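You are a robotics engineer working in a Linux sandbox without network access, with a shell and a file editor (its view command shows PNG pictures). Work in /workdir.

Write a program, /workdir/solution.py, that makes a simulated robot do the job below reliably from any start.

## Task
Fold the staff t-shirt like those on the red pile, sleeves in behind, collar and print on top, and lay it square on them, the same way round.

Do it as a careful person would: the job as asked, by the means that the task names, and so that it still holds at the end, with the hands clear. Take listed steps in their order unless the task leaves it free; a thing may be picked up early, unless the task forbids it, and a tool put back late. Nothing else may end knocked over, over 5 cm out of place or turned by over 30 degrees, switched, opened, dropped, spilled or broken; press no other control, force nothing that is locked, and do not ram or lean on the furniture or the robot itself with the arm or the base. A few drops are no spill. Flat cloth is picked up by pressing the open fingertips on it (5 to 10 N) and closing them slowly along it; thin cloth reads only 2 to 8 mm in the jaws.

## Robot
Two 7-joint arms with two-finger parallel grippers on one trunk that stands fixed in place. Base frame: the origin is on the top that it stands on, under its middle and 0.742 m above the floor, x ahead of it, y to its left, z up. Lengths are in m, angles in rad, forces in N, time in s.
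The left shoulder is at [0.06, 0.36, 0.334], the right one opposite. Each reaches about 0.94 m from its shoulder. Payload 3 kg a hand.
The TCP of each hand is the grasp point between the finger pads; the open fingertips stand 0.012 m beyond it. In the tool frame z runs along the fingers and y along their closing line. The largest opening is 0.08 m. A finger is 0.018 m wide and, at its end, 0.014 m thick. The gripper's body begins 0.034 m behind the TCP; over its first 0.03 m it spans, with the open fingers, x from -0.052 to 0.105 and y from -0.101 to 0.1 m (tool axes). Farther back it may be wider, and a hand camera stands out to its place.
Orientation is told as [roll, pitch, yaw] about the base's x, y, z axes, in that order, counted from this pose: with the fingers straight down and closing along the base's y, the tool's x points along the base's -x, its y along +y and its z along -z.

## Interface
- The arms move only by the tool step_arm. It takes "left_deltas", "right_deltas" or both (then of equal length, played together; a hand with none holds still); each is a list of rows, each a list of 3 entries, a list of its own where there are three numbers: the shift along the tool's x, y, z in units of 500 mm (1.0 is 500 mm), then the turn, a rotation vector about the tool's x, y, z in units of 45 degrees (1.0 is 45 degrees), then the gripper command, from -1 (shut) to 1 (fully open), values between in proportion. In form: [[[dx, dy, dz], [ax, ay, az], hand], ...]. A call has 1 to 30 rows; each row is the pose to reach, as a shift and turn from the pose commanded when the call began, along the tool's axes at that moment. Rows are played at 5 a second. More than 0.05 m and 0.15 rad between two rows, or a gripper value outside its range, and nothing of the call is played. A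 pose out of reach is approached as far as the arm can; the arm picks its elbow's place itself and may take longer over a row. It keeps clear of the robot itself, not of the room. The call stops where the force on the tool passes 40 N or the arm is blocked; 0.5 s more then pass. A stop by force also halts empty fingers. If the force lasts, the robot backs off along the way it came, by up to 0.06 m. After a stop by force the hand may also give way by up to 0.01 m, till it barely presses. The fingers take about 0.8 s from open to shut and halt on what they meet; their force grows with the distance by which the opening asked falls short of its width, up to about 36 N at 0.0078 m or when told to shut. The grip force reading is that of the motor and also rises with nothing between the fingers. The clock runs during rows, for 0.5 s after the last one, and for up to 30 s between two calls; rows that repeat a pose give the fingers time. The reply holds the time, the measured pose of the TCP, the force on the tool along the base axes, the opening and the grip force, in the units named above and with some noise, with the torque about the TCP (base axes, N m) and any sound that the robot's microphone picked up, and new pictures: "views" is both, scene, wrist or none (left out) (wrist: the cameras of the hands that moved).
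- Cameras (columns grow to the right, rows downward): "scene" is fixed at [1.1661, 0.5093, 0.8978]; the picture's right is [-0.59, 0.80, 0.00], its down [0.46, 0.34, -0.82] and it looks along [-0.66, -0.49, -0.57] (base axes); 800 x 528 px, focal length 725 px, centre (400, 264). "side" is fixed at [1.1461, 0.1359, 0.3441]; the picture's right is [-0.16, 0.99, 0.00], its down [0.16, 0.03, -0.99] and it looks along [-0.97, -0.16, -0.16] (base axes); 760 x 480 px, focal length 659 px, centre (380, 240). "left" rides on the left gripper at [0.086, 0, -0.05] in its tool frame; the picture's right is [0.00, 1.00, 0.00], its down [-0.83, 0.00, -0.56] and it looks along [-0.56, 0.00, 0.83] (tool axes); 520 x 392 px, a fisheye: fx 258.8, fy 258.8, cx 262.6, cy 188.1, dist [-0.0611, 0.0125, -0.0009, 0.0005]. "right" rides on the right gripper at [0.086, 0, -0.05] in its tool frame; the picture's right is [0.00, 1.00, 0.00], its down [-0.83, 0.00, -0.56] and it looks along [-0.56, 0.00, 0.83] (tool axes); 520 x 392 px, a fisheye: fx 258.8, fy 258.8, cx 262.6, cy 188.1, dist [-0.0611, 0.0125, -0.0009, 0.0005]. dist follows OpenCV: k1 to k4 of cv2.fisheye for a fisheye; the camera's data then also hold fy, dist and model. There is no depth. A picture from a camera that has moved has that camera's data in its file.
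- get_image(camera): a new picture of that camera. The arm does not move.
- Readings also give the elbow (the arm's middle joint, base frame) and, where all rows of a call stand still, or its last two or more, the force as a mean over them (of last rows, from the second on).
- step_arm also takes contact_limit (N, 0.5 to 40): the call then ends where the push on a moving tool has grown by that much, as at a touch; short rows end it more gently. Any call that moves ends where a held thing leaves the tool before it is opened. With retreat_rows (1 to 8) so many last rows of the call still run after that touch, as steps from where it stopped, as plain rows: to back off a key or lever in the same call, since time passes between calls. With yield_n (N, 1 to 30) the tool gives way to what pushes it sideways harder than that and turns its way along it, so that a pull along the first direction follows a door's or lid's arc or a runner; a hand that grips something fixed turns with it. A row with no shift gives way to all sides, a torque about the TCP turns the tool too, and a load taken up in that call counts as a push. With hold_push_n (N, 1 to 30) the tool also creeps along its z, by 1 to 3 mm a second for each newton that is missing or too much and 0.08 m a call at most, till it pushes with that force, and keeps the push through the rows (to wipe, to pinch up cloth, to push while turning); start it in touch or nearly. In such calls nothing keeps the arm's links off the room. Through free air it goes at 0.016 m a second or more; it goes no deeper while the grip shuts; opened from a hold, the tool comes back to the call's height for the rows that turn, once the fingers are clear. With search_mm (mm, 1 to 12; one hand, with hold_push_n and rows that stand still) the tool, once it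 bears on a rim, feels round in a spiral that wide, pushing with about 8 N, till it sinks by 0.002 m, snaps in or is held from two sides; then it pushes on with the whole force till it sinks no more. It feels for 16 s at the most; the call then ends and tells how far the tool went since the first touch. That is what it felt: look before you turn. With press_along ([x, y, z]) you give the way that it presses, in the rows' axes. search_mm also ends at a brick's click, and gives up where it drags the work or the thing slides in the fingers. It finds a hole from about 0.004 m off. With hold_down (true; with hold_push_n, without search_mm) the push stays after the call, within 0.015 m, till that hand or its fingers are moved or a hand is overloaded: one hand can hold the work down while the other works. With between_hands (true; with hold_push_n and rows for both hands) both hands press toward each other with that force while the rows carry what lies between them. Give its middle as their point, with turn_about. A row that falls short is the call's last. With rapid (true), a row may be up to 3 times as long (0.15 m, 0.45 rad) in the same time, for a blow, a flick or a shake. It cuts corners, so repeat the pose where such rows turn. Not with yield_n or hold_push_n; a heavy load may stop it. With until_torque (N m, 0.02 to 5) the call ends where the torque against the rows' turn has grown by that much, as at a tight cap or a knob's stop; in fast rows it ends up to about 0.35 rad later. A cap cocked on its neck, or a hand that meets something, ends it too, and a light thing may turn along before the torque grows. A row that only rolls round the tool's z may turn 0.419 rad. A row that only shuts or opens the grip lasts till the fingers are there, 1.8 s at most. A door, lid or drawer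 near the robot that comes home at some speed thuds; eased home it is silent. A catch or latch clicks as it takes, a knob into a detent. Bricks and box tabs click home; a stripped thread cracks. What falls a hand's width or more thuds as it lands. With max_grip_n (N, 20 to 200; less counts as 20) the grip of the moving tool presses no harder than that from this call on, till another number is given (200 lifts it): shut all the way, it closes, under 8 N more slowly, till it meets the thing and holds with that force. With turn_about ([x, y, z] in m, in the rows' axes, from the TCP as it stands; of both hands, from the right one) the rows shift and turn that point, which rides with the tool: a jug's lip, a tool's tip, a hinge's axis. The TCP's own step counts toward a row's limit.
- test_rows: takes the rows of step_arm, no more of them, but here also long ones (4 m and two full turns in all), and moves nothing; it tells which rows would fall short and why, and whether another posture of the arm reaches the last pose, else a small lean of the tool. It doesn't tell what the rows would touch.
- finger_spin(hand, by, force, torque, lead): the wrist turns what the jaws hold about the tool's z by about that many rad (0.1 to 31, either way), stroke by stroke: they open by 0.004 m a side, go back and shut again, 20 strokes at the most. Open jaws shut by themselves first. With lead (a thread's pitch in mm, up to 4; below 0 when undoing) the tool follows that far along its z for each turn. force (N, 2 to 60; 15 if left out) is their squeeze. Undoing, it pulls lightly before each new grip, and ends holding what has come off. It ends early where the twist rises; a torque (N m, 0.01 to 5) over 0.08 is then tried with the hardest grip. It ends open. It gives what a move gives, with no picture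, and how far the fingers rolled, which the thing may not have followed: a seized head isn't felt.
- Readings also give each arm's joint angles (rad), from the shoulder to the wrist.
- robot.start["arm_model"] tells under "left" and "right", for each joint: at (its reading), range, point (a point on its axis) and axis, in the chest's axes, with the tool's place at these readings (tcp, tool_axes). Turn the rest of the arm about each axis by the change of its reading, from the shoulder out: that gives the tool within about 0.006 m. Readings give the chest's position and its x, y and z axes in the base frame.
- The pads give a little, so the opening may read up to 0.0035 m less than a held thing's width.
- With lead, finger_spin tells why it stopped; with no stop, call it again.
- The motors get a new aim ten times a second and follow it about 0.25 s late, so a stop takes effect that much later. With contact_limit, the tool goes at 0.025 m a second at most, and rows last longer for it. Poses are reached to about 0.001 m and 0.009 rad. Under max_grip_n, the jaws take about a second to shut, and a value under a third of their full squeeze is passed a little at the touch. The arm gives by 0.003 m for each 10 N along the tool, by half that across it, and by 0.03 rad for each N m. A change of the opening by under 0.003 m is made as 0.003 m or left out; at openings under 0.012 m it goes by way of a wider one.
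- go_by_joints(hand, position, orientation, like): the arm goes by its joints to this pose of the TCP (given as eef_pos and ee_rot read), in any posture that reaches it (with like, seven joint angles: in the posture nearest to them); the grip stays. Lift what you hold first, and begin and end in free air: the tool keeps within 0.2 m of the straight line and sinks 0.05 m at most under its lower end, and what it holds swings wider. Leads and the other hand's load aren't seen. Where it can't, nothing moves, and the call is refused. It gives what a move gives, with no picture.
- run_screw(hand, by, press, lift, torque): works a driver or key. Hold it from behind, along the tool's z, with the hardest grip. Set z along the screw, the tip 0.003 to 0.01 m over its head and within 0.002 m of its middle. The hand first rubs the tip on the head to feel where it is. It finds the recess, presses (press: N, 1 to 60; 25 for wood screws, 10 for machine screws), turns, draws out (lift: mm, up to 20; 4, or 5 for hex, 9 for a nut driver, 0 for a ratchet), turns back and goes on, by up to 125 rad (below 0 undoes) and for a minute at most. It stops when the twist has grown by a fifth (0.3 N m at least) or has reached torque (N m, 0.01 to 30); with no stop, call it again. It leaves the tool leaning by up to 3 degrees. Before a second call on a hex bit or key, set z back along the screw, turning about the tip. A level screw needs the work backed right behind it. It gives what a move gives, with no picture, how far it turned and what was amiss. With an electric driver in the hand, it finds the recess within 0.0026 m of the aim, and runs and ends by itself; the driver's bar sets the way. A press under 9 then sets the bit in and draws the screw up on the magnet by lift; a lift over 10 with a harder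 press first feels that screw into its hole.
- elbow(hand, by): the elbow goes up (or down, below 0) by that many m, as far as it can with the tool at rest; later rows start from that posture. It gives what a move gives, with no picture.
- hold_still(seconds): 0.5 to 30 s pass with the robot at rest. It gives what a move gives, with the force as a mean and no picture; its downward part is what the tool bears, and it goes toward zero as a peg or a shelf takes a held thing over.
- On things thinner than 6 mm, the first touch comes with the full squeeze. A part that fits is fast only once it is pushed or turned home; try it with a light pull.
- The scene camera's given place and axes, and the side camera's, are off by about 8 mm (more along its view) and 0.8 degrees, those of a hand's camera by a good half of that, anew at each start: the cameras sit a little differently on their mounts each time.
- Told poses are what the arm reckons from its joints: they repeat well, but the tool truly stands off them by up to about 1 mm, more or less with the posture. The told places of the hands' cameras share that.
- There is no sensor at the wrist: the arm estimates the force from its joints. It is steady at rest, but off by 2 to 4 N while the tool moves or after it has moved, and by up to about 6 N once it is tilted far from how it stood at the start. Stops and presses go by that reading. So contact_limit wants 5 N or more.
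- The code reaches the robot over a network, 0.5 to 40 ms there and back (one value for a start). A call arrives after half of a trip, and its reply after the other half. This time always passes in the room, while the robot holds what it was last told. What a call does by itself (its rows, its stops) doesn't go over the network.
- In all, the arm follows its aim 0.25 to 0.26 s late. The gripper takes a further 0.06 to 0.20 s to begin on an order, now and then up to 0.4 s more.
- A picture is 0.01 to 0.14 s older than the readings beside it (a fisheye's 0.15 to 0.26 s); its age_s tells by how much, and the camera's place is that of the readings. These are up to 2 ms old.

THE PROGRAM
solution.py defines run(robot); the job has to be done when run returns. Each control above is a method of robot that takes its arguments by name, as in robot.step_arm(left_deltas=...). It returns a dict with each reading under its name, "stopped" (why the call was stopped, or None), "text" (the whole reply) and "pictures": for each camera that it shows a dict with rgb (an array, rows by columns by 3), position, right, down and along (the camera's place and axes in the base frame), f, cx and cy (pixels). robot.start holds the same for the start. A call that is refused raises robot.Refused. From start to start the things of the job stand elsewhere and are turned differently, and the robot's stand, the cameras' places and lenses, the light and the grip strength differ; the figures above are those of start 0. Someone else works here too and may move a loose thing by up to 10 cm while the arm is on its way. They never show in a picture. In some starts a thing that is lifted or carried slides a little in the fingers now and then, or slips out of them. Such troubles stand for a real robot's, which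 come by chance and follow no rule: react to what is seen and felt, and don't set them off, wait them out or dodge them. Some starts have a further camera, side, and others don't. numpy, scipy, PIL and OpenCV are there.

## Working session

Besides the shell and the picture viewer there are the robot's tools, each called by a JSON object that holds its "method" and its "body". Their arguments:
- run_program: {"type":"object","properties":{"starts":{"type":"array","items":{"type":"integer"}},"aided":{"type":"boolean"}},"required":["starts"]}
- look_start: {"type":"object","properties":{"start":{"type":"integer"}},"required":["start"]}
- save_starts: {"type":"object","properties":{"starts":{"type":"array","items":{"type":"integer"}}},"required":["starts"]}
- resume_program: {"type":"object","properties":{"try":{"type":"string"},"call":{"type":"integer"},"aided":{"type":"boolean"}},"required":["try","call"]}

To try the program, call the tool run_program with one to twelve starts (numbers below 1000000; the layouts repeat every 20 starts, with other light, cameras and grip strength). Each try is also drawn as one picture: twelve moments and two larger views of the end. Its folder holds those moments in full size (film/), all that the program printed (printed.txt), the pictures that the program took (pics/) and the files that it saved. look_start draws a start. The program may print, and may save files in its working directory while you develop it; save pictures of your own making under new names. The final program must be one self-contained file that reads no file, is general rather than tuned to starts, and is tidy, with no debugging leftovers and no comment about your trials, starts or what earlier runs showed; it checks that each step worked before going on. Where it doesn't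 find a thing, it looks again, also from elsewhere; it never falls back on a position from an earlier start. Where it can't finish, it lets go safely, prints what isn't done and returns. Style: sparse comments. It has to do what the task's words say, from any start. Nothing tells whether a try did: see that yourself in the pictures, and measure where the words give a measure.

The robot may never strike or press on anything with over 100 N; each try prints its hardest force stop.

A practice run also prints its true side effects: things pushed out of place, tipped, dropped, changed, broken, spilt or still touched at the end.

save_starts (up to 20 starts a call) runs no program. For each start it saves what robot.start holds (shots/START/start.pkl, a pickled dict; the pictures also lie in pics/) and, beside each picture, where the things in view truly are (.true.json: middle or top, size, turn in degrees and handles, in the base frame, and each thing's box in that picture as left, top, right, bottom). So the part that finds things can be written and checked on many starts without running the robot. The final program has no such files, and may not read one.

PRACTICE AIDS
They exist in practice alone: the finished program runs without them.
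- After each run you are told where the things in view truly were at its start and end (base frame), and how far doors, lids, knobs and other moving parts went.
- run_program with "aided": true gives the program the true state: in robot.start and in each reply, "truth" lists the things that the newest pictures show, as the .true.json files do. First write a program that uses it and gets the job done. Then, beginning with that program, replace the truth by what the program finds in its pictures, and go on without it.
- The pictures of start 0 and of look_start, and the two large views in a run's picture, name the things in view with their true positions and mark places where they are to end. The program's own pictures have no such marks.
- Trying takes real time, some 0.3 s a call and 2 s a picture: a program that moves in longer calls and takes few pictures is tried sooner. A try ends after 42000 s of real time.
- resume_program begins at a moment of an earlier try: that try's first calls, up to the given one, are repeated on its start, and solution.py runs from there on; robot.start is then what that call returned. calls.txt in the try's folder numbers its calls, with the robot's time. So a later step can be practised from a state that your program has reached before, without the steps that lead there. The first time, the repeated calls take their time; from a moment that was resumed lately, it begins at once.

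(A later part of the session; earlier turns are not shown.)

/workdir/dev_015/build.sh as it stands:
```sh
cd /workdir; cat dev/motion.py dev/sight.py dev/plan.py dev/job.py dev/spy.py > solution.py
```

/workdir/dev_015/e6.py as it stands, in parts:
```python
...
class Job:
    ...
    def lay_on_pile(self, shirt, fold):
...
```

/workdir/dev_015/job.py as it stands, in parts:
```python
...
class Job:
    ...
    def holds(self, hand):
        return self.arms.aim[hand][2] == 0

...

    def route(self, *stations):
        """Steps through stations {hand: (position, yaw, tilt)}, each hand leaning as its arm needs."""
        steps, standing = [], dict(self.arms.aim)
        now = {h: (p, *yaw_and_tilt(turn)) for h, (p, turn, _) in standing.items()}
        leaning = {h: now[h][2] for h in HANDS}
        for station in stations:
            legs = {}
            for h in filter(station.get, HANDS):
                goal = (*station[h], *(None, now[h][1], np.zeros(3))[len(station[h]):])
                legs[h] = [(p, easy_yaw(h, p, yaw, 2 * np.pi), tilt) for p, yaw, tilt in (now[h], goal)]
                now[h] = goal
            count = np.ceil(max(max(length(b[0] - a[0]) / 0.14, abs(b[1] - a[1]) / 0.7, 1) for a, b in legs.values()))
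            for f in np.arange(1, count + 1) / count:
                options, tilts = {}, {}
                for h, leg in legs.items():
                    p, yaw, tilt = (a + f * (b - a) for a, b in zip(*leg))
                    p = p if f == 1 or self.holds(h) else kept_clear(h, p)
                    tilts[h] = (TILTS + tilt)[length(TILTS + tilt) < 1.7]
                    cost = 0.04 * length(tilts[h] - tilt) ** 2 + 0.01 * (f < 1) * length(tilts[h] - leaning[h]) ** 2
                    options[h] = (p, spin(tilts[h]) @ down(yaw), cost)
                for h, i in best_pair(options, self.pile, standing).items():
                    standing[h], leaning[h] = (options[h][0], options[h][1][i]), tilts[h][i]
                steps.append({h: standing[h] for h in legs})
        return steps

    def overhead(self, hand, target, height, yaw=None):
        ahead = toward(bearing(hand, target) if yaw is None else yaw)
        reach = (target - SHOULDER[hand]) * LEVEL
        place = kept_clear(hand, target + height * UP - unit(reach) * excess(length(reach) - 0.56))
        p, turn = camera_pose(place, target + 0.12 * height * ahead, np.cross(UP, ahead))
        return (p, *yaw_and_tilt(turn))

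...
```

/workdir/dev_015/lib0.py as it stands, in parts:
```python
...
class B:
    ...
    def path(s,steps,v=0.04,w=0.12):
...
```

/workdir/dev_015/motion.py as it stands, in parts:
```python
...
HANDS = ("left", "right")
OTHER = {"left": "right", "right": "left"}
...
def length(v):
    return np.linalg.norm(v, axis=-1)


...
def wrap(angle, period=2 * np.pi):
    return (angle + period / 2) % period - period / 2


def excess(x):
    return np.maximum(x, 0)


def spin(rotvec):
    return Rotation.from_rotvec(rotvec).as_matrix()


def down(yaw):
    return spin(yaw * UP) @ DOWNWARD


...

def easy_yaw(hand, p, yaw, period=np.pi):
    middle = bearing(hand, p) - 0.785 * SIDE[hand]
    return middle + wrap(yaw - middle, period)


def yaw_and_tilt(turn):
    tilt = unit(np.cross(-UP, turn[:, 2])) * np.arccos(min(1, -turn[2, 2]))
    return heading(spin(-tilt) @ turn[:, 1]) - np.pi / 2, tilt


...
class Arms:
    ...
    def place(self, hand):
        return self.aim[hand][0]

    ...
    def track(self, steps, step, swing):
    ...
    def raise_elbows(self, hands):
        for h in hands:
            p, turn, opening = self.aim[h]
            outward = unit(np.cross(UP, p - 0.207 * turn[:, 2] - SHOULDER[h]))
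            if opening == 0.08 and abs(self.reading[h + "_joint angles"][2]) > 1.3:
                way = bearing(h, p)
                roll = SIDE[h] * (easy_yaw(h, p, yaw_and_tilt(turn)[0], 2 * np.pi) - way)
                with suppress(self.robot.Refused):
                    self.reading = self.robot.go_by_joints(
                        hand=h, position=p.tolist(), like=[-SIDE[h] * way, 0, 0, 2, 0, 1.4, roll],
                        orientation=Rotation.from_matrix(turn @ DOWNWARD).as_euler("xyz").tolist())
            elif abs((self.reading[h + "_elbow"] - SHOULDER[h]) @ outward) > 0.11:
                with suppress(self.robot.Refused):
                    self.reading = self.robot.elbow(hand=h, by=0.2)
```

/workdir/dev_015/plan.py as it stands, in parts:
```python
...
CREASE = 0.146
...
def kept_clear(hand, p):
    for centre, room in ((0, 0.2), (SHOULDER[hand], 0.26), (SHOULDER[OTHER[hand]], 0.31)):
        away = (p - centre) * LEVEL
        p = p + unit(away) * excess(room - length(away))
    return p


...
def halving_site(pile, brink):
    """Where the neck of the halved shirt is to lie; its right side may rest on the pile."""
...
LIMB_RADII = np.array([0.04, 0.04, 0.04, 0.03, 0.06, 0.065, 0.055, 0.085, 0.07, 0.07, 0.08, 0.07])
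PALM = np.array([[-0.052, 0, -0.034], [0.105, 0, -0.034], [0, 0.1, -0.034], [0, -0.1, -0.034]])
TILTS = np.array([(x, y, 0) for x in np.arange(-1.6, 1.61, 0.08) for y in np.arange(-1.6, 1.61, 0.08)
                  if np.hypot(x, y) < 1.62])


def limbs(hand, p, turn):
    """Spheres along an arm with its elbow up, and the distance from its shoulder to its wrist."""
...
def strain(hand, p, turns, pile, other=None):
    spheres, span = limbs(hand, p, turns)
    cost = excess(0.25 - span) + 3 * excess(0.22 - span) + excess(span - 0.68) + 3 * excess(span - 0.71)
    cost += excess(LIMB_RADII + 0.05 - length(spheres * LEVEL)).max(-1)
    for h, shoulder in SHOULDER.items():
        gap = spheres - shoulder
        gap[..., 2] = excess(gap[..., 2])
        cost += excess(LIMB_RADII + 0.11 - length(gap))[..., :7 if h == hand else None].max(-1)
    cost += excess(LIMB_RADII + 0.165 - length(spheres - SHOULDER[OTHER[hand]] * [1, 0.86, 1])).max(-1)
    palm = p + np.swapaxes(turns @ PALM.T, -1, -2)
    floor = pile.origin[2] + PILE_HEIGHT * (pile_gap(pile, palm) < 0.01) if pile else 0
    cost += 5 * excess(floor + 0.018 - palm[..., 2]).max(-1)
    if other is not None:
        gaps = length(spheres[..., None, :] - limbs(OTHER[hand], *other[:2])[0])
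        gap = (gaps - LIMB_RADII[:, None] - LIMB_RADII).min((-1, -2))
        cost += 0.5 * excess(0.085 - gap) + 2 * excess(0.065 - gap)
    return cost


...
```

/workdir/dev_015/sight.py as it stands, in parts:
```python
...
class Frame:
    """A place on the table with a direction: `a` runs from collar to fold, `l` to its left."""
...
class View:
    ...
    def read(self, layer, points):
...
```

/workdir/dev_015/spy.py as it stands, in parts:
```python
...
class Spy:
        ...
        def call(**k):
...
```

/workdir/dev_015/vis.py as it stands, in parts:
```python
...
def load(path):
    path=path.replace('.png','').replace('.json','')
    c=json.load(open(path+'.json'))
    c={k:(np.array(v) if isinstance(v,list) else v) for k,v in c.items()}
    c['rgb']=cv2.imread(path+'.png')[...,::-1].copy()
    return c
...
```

```bash
cd /workdir
cat > dev/t_stroke.py <<'E'
# t_stroke.py starts: planned tilts, spans and gaps along the last stroke
import sys,pickle,time; sys.path.insert(0,'dev')
from vis import *
log=lambda *a:0
exec(''.join(open(f'dev/{n}.py').read() for n in('motion','sight','plan','job')))
o=pickle.load(open('dev/layouts.pkl','rb'))
class R: pass
for s in map(int,sys.argv[2:]):
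    r=R(); r.start=pickle.load(open(f'shots/{s}/start.pkl','rb')); j=Job(r); j.pile,j.brink=Frame(*o[s][:2]),Frame(*o[s][2:4]); site=halving_site(j.pile,j.brink)
    j.arms.aim={'right':(site(.065,CREASE,.02),down(site.angle),0.),'left':(site(.31,CREASE,.02),down(site.angle+np.pi),0.)}
    print('==',s); worst=[9,0,9]
    def go(*steps,step=.04,swing=.13,**k):
        for st in steps:
            if not any(st.get(h) and st[h][0] is not None for h in HANDS): continue
            tr=j.arms.track([st],step,swing); S=[];G=[]
            for i in range(len(next(iter(tr.values())))):
                for h in tr: j.arms.aim[h]=tr[h][i]
                L=[limbs(h,*j.arms.aim[h][:2]) for h in HANDS]; S.append([L[0][1],L[1][1]]); G.append((length(L[0][0][:,None]-L[1][0])-LIMB_RADII[:,None]-LIMB_RADII).min())
            S=np.array(S); worst[:]=min(worst[0],S[:,1].min()),max(worst[1],S[:,0].max()),min(worst[2],min(G))
            if sys.argv[1]=='v': print('  ',np.round(j.arms.place('right'),2),*[np.round(yaw_and_tilt(j.arms.aim[h][1])[1][:2],2) for h in HANDS],'Lmax %.2f Rmin %.2f gap %.3f rows %d'%(S[:,0].max(),S[:,1].min(),min(G),len(G)))
    j.go=go; j.look=lambda *a:0; j.arms.raise_elbows=lambda h:0; r.start['pictures']={}; t=time.time()
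    j.lay_on_pile(site,.342); print('   worst',np.round(worst,3),round(time.time()-t,1))
E
python3 dev/t_stroke.py v 3 8 1 9 13
```

```text
== 3
   [0.22 0.06 0.1 ] [0. 0.] [ 0.08 -0.16] Lmax 0.35 Rmin 0.34 gap 0.064 rows 3
   [ 0.25 -0.    0.21] [-0.08  0.  ] [ 0.08 -0.08] Lmax 0.40 Rmin 0.31 gap 0.089 rows 4
   [ 0.28 -0.06  0.34] [0. 0.] [ 0.08 -0.08] Lmax 0.50 Rmin 0.31 gap 0.090 rows 4
   [ 0.27 -0.05  0.46] [0. 0.] [ 0.04 -0.12] Lmax 0.56 Rmin 0.34 gap 0.088 rows 4
   [ 0.26 -0.05  0.58] [0. 0.] [ 0.08 -0.08] Lmax 0.63 Rmin 0.43 gap 0.085 rows 4
   [ 0.25 -0.08  0.58] [0. 0.] [ 0.16 -0.32] Lmax 0.67 Rmin 0.45 gap 0.085 rows 3
   [ 0.27 -0.11  0.58] [-0.24 -0.08] [ 0.4  -0.24] Lmax 0.67 Rmin 0.42 gap 0.075 rows 3
   [ 0.26 -0.2   0.56] [-0.4  -0.16] [ 0.   -0.32] Lmax 0.67 Rmin 0.42 gap 0.077 rows 5
   [ 0.26 -0.27  0.49] [-0.44 -0.16] [ 0.   -0.24] Lmax 0.68 Rmin 0.35 gap 0.084 rows 4
   [ 0.26 -0.34  0.42] [-0.56 -0.24] [ 0.16 -0.32] Lmax 0.68 Rmin 0.26 gap 0.082 rows 4
   [ 0.25 -0.42  0.34] [-0.88 -0.4 ] [0.4 0. ] Lmax 0.68 Rmin 0.25 gap 0.077 rows 5
   [ 0.26 -0.34  0.25] [-0.75 -0.11] [0.45 0.49] Lmax 0.67 Rmin 0.25 gap 0.065 rows 5
   [ 0.26 -0.26  0.17] [-0.3   0.09] [-1.02 -0.23] Lmax 0.64 Rmin 0.20 gap 0.029 rows 13
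   [ 0.26 -0.2   0.12] [-0.4   0.01] [-0.72 -0.39] Lmax 0.63 Rmin 0.25 gap 0.082 rows 4
   [ 0.26 -0.14  0.06] [-0.5   0.02] [-0.42 -0.3 ] Lmax 0.57 Rmin 0.25 gap 0.085 rows 4
   [ 0.24 -0.11  0.13] [-0.5   0.02] [-0.42 -0.3 ] Lmax 0.53 Rmin 0.26 gap 0.089 rows 4
   worst [0.198 0.681 0.029] 0.5
== 8
   [0.21 0.07 0.1 ] [0. 0.] [ 0.08 -0.16] Lmax 0.33 Rmin 0.35 gap 0.063 rows 3
   [0.24 0.01 0.21] [0. 0.] [ 0.08 -0.16] Lmax 0.39 Rmin 0.30 gap 0.090 rows 4
   [ 0.27 -0.05  0.34] [0. 0.] [ 0.08 -0.08] Lmax 0.49 Rmin 0.30 gap 0.089 rows 4
   [ 0.26 -0.05  0.46] [0. 0.] [ 0.04 -0.12] Lmax 0.55 Rmin 0.35 gap 0.088 rows 4
   [ 0.25 -0.04  0.58] [0. 0.] [ 0.08 -0.08] Lmax 0.63 Rmin 0.44 gap 0.085 rows 4
   [ 0.26 -0.09  0.58] [-0.08  0.  ] [ 0.16 -0.16] Lmax 0.67 Rmin 0.47 gap 0.086 rows 3
   [ 0.3  -0.14  0.58] [-0.4  -0.16] [ 0.32 -0.32] Lmax 0.67 Rmin 0.42 gap 0.083 rows 4
   [ 0.3  -0.23  0.56] [-0.56 -0.24] [ 0.24 -0.4 ] Lmax 0.68 Rmin 0.38 gap 0.084 rows 5
   [ 0.29 -0.31  0.49] [-0.6  -0.36] [ 0.36 -0.52] Lmax 0.68 Rmin 0.28 gap 0.083 rows 4
   [ 0.29 -0.38  0.42] [-0.8  -0.48] [ 0.4  -0.32] Lmax 0.68 Rmin 0.27 gap 0.081 rows 4
   [ 0.29 -0.45  0.34] [-0.8  -0.48] [ 0.24 -0.08] Lmax 0.71 Rmin 0.27 gap 0.083 rows 5
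   [ 0.29 -0.37  0.25] [-0.63 -0.24] [0.61 0.2 ] Lmax 0.70 Rmin 0.25 gap 0.083 rows 5
   [ 0.29 -0.29  0.17] [-0.54  0.25] [0.18 0.49] Lmax 0.68 Rmin 0.24 gap 0.081 rows 5
   [ 0.3  -0.24  0.12] [-0.4   0.17] [-0.8  -0.31] Lmax 0.68 Rmin 0.22 gap 0.057 rows 10
   [ 0.3  -0.18  0.06] [-0.5   0.02] [-0.5  -0.38] Lmax 0.63 Rmin 0.25 gap 0.088 rows 4
   [ 0.27 -0.14  0.12] [-0.5   0.02] [-0.5  -0.38] Lmax 0.58 Rmin 0.25 gap 0.095 rows 4
   worst [0.217 0.707 0.057] 0.5
== 1
   [0.27 0.21 0.1 ] [0. 0.] [ 0.32 -0.32] Lmax 0.41 Rmin 0.45 gap 0.031 rows 4
   [0.27 0.14 0.21] [0. 0.] [ 0.32 -0.32] Lmax 0.43 Rmin 0.38 gap 0.086 rows 4
   [0.27 0.07 0.34] [-0.08  0.  ] [ 0.32 -0.16] Lmax 0.49 Rmin 0.36 gap 0.082 rows 4
   [0.27 0.08 0.46] [-0.28  0.16] [ 0.32 -0.32] Lmax 0.55 Rmin 0.38 gap 0.081 rows 4
   [0.27 0.08 0.58] [-0.16  0.08] [ 0.72 -0.32] Lmax 0.63 Rmin 0.42 gap 0.065 rows 4
   [ 0.27 -0.02  0.58] [-0.24  0.08] [ 0.4  -0.48] Lmax 0.67 Rmin 0.42 gap 0.066 rows 4
   [ 0.26 -0.1   0.56] [-0.24  0.  ] [ 0.24 -0.4 ] Lmax 0.68 Rmin 0.40 gap 0.065 rows 5
   [ 0.25 -0.18  0.49] [-0.2  -0.08] [ 0.36 -0.52] Lmax 0.68 Rmin 0.28 gap 0.070 rows 4
   [ 0.24 -0.25  0.42] [-0.32 -0.08] [ 0.   -0.24] Lmax 0.68 Rmin 0.28 gap 0.085 rows 4
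   [ 0.23 -0.32  0.34] [-0.56  0.08] [0.16 0.32] Lmax 0.68 Rmin 0.26 gap 0.076 rows 5
   [ 0.24 -0.24  0.25] [-0.43  0.3 ] [-0.23  0.18] Lmax 0.67 Rmin 0.23 gap 0.064 rows 5
   [ 0.25 -0.16  0.17] [-0.3   0.05] [-0.62 -0.43] Lmax 0.64 Rmin 0.22 gap 0.062 rows 6
   [ 0.26 -0.11  0.12] [-0.4   0.06] [-0.32 -0.34] Lmax 0.57 Rmin 0.25 gap 0.087 rows 4
   [ 0.27 -0.05  0.06] [-0.49  0.08] [-0.25 -0.32] Lmax 0.53 Rmin 0.27 gap 0.087 rows 4
   [ 0.25 -0.03  0.13] [-0.49  0.08] [-0.25 -0.32] Lmax 0.50 Rmin 0.31 gap 0.092 rows 4
   worst [0.223 0.681 0.031] 0.4
== 9
   [0.3 0.2 0.1] [0.   0.08] [ 0.24 -0.32] Lmax 0.44 Rmin 0.46 gap 0.022 rows 4
   [0.29 0.13 0.21] [0. 0.] [ 0.32 -0.4 ] Lmax 0.46 Rmin 0.38 gap 0.084 rows 4
   [0.28 0.06 0.34] [0.   0.08] [ 0.32 -0.32] Lmax 0.54 Rmin 0.35 gap 0.087 rows 4
   [0.29 0.07 0.46] [-0.16  0.12] [ 0.16 -0.4 ] Lmax 0.58 Rmin 0.37 gap 0.068 rows 4
   [0.29 0.07 0.58] [-0.16  0.08] [ 0.8  -0.48] Lmax 0.65 Rmin 0.40 gap 0.057 rows 5
   [ 0.29 -0.04  0.58] [-0.24  0.  ] [ 0.56 -0.56] Lmax 0.68 Rmin 0.37 gap 0.068 rows 4
   [ 0.27 -0.13  0.56] [-0.32 -0.08] [ 0.4  -0.32] Lmax 0.68 Rmin 0.37 gap 0.066 rows 5
   [ 0.26 -0.2   0.49] [-0.32 -0.12] [ 0.36 -0.4 ] Lmax 0.68 Rmin 0.30 gap 0.071 rows 4
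   [ 0.25 -0.27  0.42] [-0.48  0.  ] [ 0.   -0.08] Lmax 0.68 Rmin 0.30 gap 0.084 rows 4
   [ 0.23 -0.34  0.34] [-0.56 -0.16] [0.88 0.32] Lmax 0.68 Rmin 0.25 gap 0.062 rows 8
   [ 0.25 -0.27  0.25] [-0.51  0.03] [0.29 0.43] Lmax 0.67 Rmin 0.23 gap 0.054 rows 5
   [ 0.26 -0.19  0.17] [-0.38  0.21] [-0.7  -0.35] Lmax 0.63 Rmin 0.20 gap 0.049 rows 10
   [ 0.27 -0.13  0.12] [-0.39  0.07] [-0.47 -0.41] Lmax 0.60 Rmin 0.26 gap 0.091 rows 4
   [ 0.28 -0.07  0.06] [-0.49  0.17] [-0.41 -0.31] Lmax 0.56 Rmin 0.28 gap 0.086 rows 4
   [ 0.26 -0.04  0.13] [-0.49  0.17] [-0.41 -0.31] Lmax 0.54 Rmin 0.33 gap 0.091 rows 4
   worst [0.203 0.681 0.022] 0.5
== 13
   [0.26 0.18 0.1 ] [0. 0.] [ 0.24 -0.32] Lmax 0.39 Rmin 0.43 gap 0.038 rows 4
   [0.27 0.11 0.21] [0. 0.] [ 0.24 -0.32] Lmax 0.43 Rmin 0.37 gap 0.090 rows 4
   [0.27 0.05 0.34] [0. 0.] [ 0.24 -0.24] Lmax 0.50 Rmin 0.35 gap 0.086 rows 4
   [0.27 0.06 0.46] [0.   0.08] [ 0.12 -0.44] Lmax 0.57 Rmin 0.37 gap 0.085 rows 4
   [0.27 0.07 0.58] [-0.16  0.08] [ 0.48 -0.24] Lmax 0.62 Rmin 0.44 gap 0.068 rows 4
   [0.25 0.04 0.58] [-0.16  0.08] [ 0.16 -0.24] Lmax 0.62 Rmin 0.49 gap 0.069 rows 3
   [ 0.26 -0.05  0.56] [-0.08  0.08] [ 0.08 -0.16] Lmax 0.65 Rmin 0.48 gap 0.076 rows 5
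   [ 0.27 -0.12  0.49] [-0.04  0.04] [ 0.04 -0.16] Lmax 0.65 Rmin 0.40 gap 0.087 rows 4
   [ 0.28 -0.19  0.42] [0. 0.] [ 0.   -0.16] Lmax 0.67 Rmin 0.32 gap 0.089 rows 4
   [ 0.29 -0.27  0.34] [-0.08 -0.08] [0.32 0.08] Lmax 0.67 Rmin 0.25 gap 0.084 rows 5
   [ 0.28 -0.19  0.25] [-0.19  0.02] [0.17 0.26] Lmax 0.66 Rmin 0.24 gap 0.066 rows 5
   [ 0.27 -0.11  0.17] [-0.3  -0.04] [-0.3  -0.28] Lmax 0.57 Rmin 0.24 gap 0.066 rows 6
   [ 0.26 -0.05  0.12] [-0.4  -0.05] [-0.32 -0.29] Lmax 0.48 Rmin 0.27 gap 0.085 rows 4
   [0.25 0.01 0.06] [-0.5  -0.07] [-0.34 -0.39] Lmax 0.43 Rmin 0.33 gap 0.086 rows 4
   [0.22 0.03 0.13] [-0.5  -0.07] [-0.34 -0.39] Lmax 0.40 Rmin 0.37 gap 0.092 rows 4
   worst [0.237 0.675 0.038] 0.5
```

```bash
cd /workdir && python3 - <<'E'
s=open('dev/job.py').read()
i,j=s.index('    def route('),s.index('    def overhead(')
s=s[:i]+'''    def route(self, *stations):
        """Steps through stations {hand: (position, yaw, tilt)}, each hand leaning as its arm needs."""
        now = {h: (p, *yaw_and_tilt(turn)) for h, (p, turn, _) in self.arms.aim.items() if any(h in s for s in stations)}
        paths = {h: [] for h in now}
        for station in stations:
            legs = {}
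            for h, old in now.items():
                now[h] = (*station[h], *(None, old[1], np.zeros(3))[len(station[h]):]) if h in station else old
                legs[h] = [(p, easy_yaw(h, p, yaw), tilt) for p, yaw, tilt in (old, now[h])]
            count = np.ceil(max(max(length(b[0] - a[0]) / 0.069, abs(b[1] - a[1]) / 0.45, 1) for a, b in legs.values()))
            for h, leg in legs.items():
                for f in np.arange(1, count + 1) / count:
                    p, yaw, tilt = (a + f * (b - a) for a, b in zip(*leg))
                    paths[h].append((p if f == 1 or self.holds(h) else kept_clear(h, p), yaw, tilt))
        poses = {h: [None if h in paths else self.arms.aim[h]] * max(map(len, paths.values())) for h in HANDS}
        for h in sorted(paths, reverse=True) * len(paths):
            poses[h] = leaning_path(h, paths[h], poses[OTHER[h]], self.pile)
        return [dict(zip(paths, step)) for step in zip(*(poses[h] for h in paths))]

'''+s[j:]
open('dev/job.py','w').write(s)
p=open('dev/plan.py').read()
p=p.replace('''TILTS = np.array([(x, y, 0) for x in np.arange(-1.6, 1.61, 0.08) for y in np.arange(-1.6, 1.61, 0.08)
                  if np.hypot(x, y) < 1.62])
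''','''TILTS = 0.1 * np.array([(x, y, 0) for x in range(-16, 17) for y in range(-16, 17) if np.hypot(x, y) <= 16])
SWAY = 0.25 * length(TILTS[:, None] - TILTS) ** 2
''')
p+='''

def leaning_path(hand, path, others, pile):
    """Poses along a path of (position, yaw, tilt), leant smoothly so that the arm is strained least."""
    total, layers = 0.25 * length(TILTS) ** 2, []
    for (p, yaw, tilt), other, weight in zip(path, others, [1] * (len(path) - 1) + [3]):
        moves = total + SWAY
        turns = spin(TILTS + tilt) @ down(yaw)
        cost = 0.04 * length(TILTS) ** 2 + excess(length(TILTS + tilt) - 1.7) + strain(hand, p, turns, pile, other)
        total = (moves.min(1) if layers else total) + weight * cost
        layers.append((p, turns, moves.argmin(1)))
    poses, i = [], total.argmin()
    for p, turns, before in layers[::-1]:
        poses, i = [(p, turns[i])] + poses, before[i]
    return poses
'''
p=p.replace("cost = excess(0.25 - span) +","cost = 0.4 * excess(0.3 - span) + excess(0.25 - span) +")
open('dev/plan.py','w').write(p)
m=open('dev/motion.py').read()
m=m.replace('def easy_yaw(hand, p, yaw, period=np.pi):','def easy_yaw(hand, p, yaw):').replace('return middle + wrap(yaw - middle, period)','return middle + wrap(yaw - middle)').replace('yaw_and_tilt(turn)[0], 2 * np.pi)','yaw_and_tilt(turn)[0])')
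open('dev/motion.py','w').write(m)
E
grep -n 'easy_yaw' dev/{motion,plan,job,sight}.py; python3 dev/t_stroke.py v 3 8 9; python3 dev/t_stroke.py q $(seq 0 19) | paste - - 
```

```text
dev/motion.py:62:def easy_yaw(hand, p, yaw):
dev/motion.py:149:                roll = SIDE[h] * (easy_yaw(h, p, yaw_and_tilt(turn)[0]) - way)
dev/job.py:34:                legs[h] = [(p, easy_yaw(h, p, yaw), tilt) for p, yaw, tilt in (old, now[h])]
== 3
   [0.22 0.07 0.06] [0.  0.1] [ 0.  -0.1] Lmax 0.36 Rmin 0.37 gap 0.066 rows 2
   [0.22 0.06 0.1 ] [0.  0.1] [ 0.  -0.1] Lmax 0.36 Rmin 0.36 gap 0.082 rows 2
   [0.24 0.03 0.16] [0.  0.1] [ 0.  -0.1] Lmax 0.39 Rmin 0.33 gap 0.085 rows 2
   [ 0.25 -0.    0.21] [0.  0.1] [ 0.  -0.1] Lmax 0.43 Rmin 0.32 gap 0.089 rows 2
   [ 0.26 -0.03  0.27] [0.  0.1] [ 0.  -0.1] Lmax 0.47 Rmin 0.32 gap 0.093 rows 2
   [ 0.28 -0.06  0.34] [0.  0.1] [ 0.  -0.1] Lmax 0.52 Rmin 0.33 gap 0.096 rows 2
   [ 0.27 -0.06  0.4 ] [0.   0.07] [ 0.   -0.07] Lmax 0.54 Rmin 0.36 gap 0.089 rows 2
   [ 0.27 -0.05  0.46] [-0.1   0.05] [-0.   -0.05] Lmax 0.55 Rmin 0.40 gap 0.092 rows 2
   [ 0.26 -0.05  0.52] [-0.1   0.02] [-0.   -0.02] Lmax 0.58 Rmin 0.45 gap 0.087 rows 2
   [ 0.26 -0.05  0.58] [-0.1  0.1] [-0.  0.] Lmax 0.63 Rmin 0.50 gap 0.092 rows 2
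   [ 0.25 -0.06  0.58] [-0.1  0.1] [-0.  0.] Lmax 0.65 Rmin 0.52 gap 0.091 rows 1
   [ 0.25 -0.08  0.58] [-0.2  0.1] [-0.  0.] Lmax 0.65 Rmin 0.51 gap 0.095 rows 2
   [ 0.26 -0.09  0.58] [-0.3  0.1] [-0.  0.] Lmax 0.66 Rmin 0.51 gap 0.090 rows 2
   [ 0.27 -0.11  0.58] [-0.4  0.1] [ 0.  -0.1] Lmax 0.67 Rmin 0.50 gap 0.085 rows 2
   [ 0.26 -0.15  0.57] [-0.4   0.05] [ 0.   -0.05] Lmax 0.68 Rmin 0.48 gap 0.085 rows 3
   [ 0.26 -0.2   0.56] [-0.4 -0.1] [ 0.  -0.1] Lmax 0.68 Rmin 0.45 gap 0.082 rows 3
   [ 0.26 -0.24  0.51] [-0.47 -0.07] [ 0.   -0.07] Lmax 0.68 Rmin 0.40 gap 0.087 rows 3
   [ 0.26 -0.29  0.46] [-0.63 -0.03] [-0.   -0.03] Lmax 0.67 Rmin 0.35 gap 0.092 rows 3
   [ 0.26 -0.34  0.42] [-0.7  0. ] [-0.   0.1] Lmax 0.68 Rmin 0.33 gap 0.094 rows 3
   [ 0.26 -0.38  0.38] [-0.8  0. ] [-0.   0.2] Lmax 0.69 Rmin 0.30 gap 0.088 rows 3
   [ 0.25 -0.42  0.34] [-0.9  0. ] [0.1 0.3] Lmax 0.70 Rmin 0.29 gap 0.084 rows 3
   [ 0.26 -0.38  0.29] [-0.85  0.1 ] [0.   0.43] Lmax 0.69 Rmin 0.27 gap 0.084 rows 3
   [ 0.26 -0.34  0.25] [-0.8   0.31] [-0.1   0.46] Lmax 0.67 Rmin 0.26 gap 0.080 rows 3
   [ 0.26 -0.3   0.21] [-0.75  0.51] [-0.3   0.48] Lmax 0.67 Rmin 0.26 gap 0.068 rows 3
   [ 0.26 -0.26  0.17] [-0.7   0.61] [-0.4   0.41] Lmax 0.66 Rmin 0.26 gap 0.065 rows 3
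   [ 0.26 -0.22  0.14] [-0.67  0.71] [-0.47  0.31] Lmax 0.66 Rmin 0.27 gap 0.064 rows 3
   [ 0.26 -0.18  0.1 ] [-0.63  0.72] [-0.43  0.22] Lmax 0.65 Rmin 0.28 gap 0.071 rows 3
   [ 0.26 -0.14  0.06] [-0.6   0.62] [-0.4   0.12] Lmax 0.63 Rmin 0.29 gap 0.082 rows 3
   [ 0.27 -0.11  0.13] [-0.6   0.62] [-0.4   0.12] Lmax 0.62 Rmin 0.30 gap 0.083 rows 4
   worst [0.255 0.7   0.064] 0.8
== 8
   [0.21 0.08 0.06] [0.  0.1] [ 0.  -0.1] Lmax 0.35 Rmin 0.37 gap 0.065 rows 2
   [0.21 0.07 0.1 ] [0.  0.1] [ 0.  -0.1] Lmax 0.35 Rmin 0.36 gap 0.082 rows 2
   [0.23 0.04 0.16] [0.  0.1] [ 0.  -0.1] Lmax 0.38 Rmin 0.34 gap 0.084 rows 2
   [0.24 0.01 0.21] [0.  0.1] [ 0.  -0.1] Lmax 0.41 Rmin 0.33 gap 0.088 rows 2
   [ 0.25 -0.02  0.27] [0.  0.1] [ 0.  -0.1] Lmax 0.46 Rmin 0.32 gap 0.092 rows 2
   [ 0.27 -0.05  0.34] [0.  0.1] [ 0.  -0.1] Lmax 0.51 Rmin 0.33 gap 0.095 rows 2
   [ 0.27 -0.05  0.4 ] [0.   0.07] [ 0.   -0.07] Lmax 0.53 Rmin 0.36 gap 0.089 rows 2
   [ 0.26 -0.05  0.46] [-0.1   0.05] [ 0.   -0.05] Lmax 0.55 Rmin 0.40 gap 0.091 rows 2
   [ 0.26 -0.05  0.52] [-0.1   0.02] [ 0.   -0.02] Lmax 0.58 Rmin 0.45 gap 0.087 rows 2
   [ 0.25 -0.04  0.58] [-0.2  0. ] [-0. -0.] Lmax 0.60 Rmin 0.50 gap 0.091 rows 2
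   [ 0.26 -0.07  0.58] [-0.2  0. ] [ 0. -0.] Lmax 0.63 Rmin 0.52 gap 0.088 rows 2
   [ 0.26 -0.09  0.58] [-0.3  0. ] [ 0. -0.] Lmax 0.64 Rmin 0.51 gap 0.091 rows 2
   [ 0.28 -0.12  0.58] [-0.4 -0. ] [ 0. -0.] Lmax 0.66 Rmin 0.51 gap 0.089 rows 2
   [ 0.3  -0.14  0.58] [-0.5 -0. ] [ 0.1 -0. ] Lmax 0.68 Rmin 0.49 gap 0.083 rows 2
   [ 0.3  -0.19  0.57] [-0.55 -0.1 ] [ 0.05 -0.1 ] Lmax 0.68 Rmin 0.46 gap 0.083 rows 3
   [ 0.3  -0.23  0.56] [-0.6 -0.1] [-0.  -0.1] Lmax 0.69 Rmin 0.45 gap 0.084 rows 3
   [ 0.29 -0.28  0.51] [-0.7  -0.07] [-0.   -0.07] Lmax 0.69 Rmin 0.40 gap 0.087 rows 3
   [ 0.29 -0.33  0.46] [-0.8  -0.13] [ 0.1  -0.03] Lmax 0.68 Rmin 0.36 gap 0.084 rows 3
   [ 0.29 -0.38  0.42] [-0.8 -0.2] [0.1 0. ] Lmax 0.70 Rmin 0.33 gap 0.074 rows 3
   [ 0.29 -0.42  0.38] [-0.9 -0.2] [0.1 0.1] Lmax 0.70 Rmin 0.31 gap 0.077 rows 3
   [ 0.29 -0.45  0.34] [-0.9 -0.3] [0.1 0.2] Lmax 0.71 Rmin 0.30 gap 0.079 rows 3
   [ 0.29 -0.41  0.29] [-0.95 -0.12] [0.   0.35] Lmax 0.70 Rmin 0.29 gap 0.074 rows 3
   [ 0.29 -0.37  0.25] [-0.9   0.05] [-0.1  0.4] Lmax 0.68 Rmin 0.27 gap 0.076 rows 3
   [ 0.29 -0.33  0.21] [-0.85  0.33] [-0.2   0.46] Lmax 0.68 Rmin 0.27 gap 0.073 rows 3
   [ 0.29 -0.29  0.17] [-0.8   0.51] [-0.3   0.41] Lmax 0.69 Rmin 0.27 gap 0.073 rows 3
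   [ 0.3  -0.26  0.14] [-0.77  0.61] [-0.37  0.41] Lmax 0.68 Rmin 0.27 gap 0.071 rows 3
   [ 0.3  -0.22  0.1 ] [-0.73  0.71] [-0.43  0.31] Lmax 0.68 Rmin 0.29 gap 0.069 rows 3
   [ 0.3  -0.18  0.06] [-0.8   0.72] [-0.4   0.22] Lmax 0.67 Rmin 0.30 gap 0.075 rows 3
   [ 0.31 -0.15  0.13] [-0.8   0.72] [-0.4   0.22] Lmax 0.67 Rmin 0.31 gap 0.090 rows 4
   worst [0.267 0.708 0.065] 0.7
== 9
   [0.3  0.2  0.06] [-0.1  0.3] [ 0.1 -0.1] Lmax 0.48 Rmin 0.51 gap 0.023 rows 3
   [0.3 0.2 0.1] [-0.2  0.3] [ 0.1 -0.1] Lmax 0.48 Rmin 0.50 gap 0.069 rows 2
   [0.29 0.17 0.16] [-0.3  0.3] [ 0.1 -0.1] Lmax 0.47 Rmin 0.46 gap 0.070 rows 2
   [0.29 0.13 0.21] [-0.3  0.3] [ 0.1 -0.1] Lmax 0.49 Rmin 0.44 gap 0.070 rows 2
   [0.29 0.1  0.27] [-0.3  0.3] [ 0.1 -0.1] Lmax 0.51 Rmin 0.42 gap 0.071 rows 2
   [0.28 0.06 0.34] [-0.3  0.3] [ 0.1 -0.1] Lmax 0.54 Rmin 0.41 gap 0.077 rows 2
   [0.28 0.07 0.4 ] [-0.32  0.32] [ 0.17 -0.07] Lmax 0.56 Rmin 0.42 gap 0.087 rows 2
   [0.29 0.07 0.46] [-0.45  0.35] [ 0.25 -0.05] Lmax 0.58 Rmin 0.45 gap 0.078 rows 2
   [0.29 0.07 0.52] [-0.47  0.27] [ 0.32 -0.12] Lmax 0.60 Rmin 0.47 gap 0.068 rows 2
   [0.29 0.07 0.58] [-0.6  0.2] [ 0.3 -0.2] Lmax 0.60 Rmin 0.50 gap 0.066 rows 2
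   [0.29 0.02 0.58] [-0.5  0.3] [ 0.3 -0.2] Lmax 0.65 Rmin 0.49 gap 0.072 rows 2
   [ 0.29 -0.04  0.58] [-0.5  0.3] [ 0.2 -0.2] Lmax 0.67 Rmin 0.49 gap 0.082 rows 2
   [ 0.28 -0.08  0.57] [-0.55  0.25] [ 0.1 -0.2] Lmax 0.67 Rmin 0.47 gap 0.085 rows 3
   [ 0.27 -0.13  0.56] [-0.5  0.2] [ 0.1 -0.1] Lmax 0.68 Rmin 0.46 gap 0.084 rows 3
   [ 0.26 -0.18  0.51] [-0.53  0.13] [ 0.07 -0.07] Lmax 0.68 Rmin 0.41 gap 0.085 rows 3
   [ 0.25 -0.22  0.46] [-0.47  0.07] [ 0.03 -0.03] Lmax 0.68 Rmin 0.36 gap 0.088 rows 3
   [ 0.25 -0.27  0.42] [-0.5  0.1] [0.  0.1] Lmax 0.69 Rmin 0.33 gap 0.083 rows 3
   [ 0.24 -0.31  0.38] [-0.6  0.1] [0.  0.2] Lmax 0.68 Rmin 0.30 gap 0.076 rows 3
   [ 0.23 -0.34  0.34] [-0.7  0.1] [0.  0.3] Lmax 0.68 Rmin 0.27 gap 0.071 rows 3
   [ 0.24 -0.31  0.29] [-0.7   0.39] [-0.07  0.34] Lmax 0.68 Rmin 0.25 gap 0.075 rows 3
   [ 0.25 -0.27  0.25] [-0.7   0.58] [-0.25  0.38] Lmax 0.68 Rmin 0.25 gap 0.085 rows 3
   [ 0.25 -0.23  0.21] [-0.6   0.66] [-0.32  0.31] Lmax 0.67 Rmin 0.26 gap 0.073 rows 3
   [ 0.26 -0.19  0.17] [-0.5   0.65] [-0.4   0.15] Lmax 0.67 Rmin 0.26 gap 0.069 rows 3
   [ 0.27 -0.15  0.14] [-0.56  0.56] [-0.36  0.06] Lmax 0.65 Rmin 0.27 gap 0.071 rows 3
   [ 0.27 -0.11  0.1 ] [-0.63  0.47] [-0.33 -0.03] Lmax 0.61 Rmin 0.28 gap 0.077 rows 3
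   [ 0.28 -0.07  0.06] [-0.69  0.49] [-0.39 -0.11] Lmax 0.58 Rmin 0.31 gap 0.081 rows 3
   [ 0.27 -0.04  0.13] [-0.69  0.49] [-0.39 -0.11] Lmax 0.57 Rmin 0.34 gap 0.085 rows 4
   worst [0.254 0.686 0.023] 0.6
== 0	   worst [0.291 0.676 0.054] 0.6
== 1	   worst [0.265 0.679 0.028] 0.7
== 2	   worst [0.263 0.687 0.083] 0.7
== 3	   worst [0.255 0.7   0.064] 0.7
== 4	   worst [0.247 0.71  0.073] 0.6
== 5	   worst [0.263 0.71  0.083] 0.7
== 6	   worst [0.288 0.674 0.059] 0.7
== 7	   worst [0.272 0.709 0.076] 0.7
== 8	   worst [0.267 0.708 0.065] 0.7
== 9	   worst [0.254 0.686 0.023] 0.7
== 10	   worst [0.271 0.709 0.086] 0.7
== 11	   worst [0.281 0.682 0.056] 0.7
== 12	   worst [0.274 0.681 0.088] 0.7
== 13	   worst [0.291 0.676 0.035] 0.7
== 14	   worst [0.263 0.688 0.083] 0.7
== 15	   worst [0.284 0.673 0.059] 0.7
== 16	   worst [0.271 0.679 0.086] 0.7
== 17	   worst [0.262 0.706 0.065] 0.7
== 18	   worst [0.289 0.708 0.068] 0.7
== 19	   worst [0.284 0.683 0.006] 0.7
```

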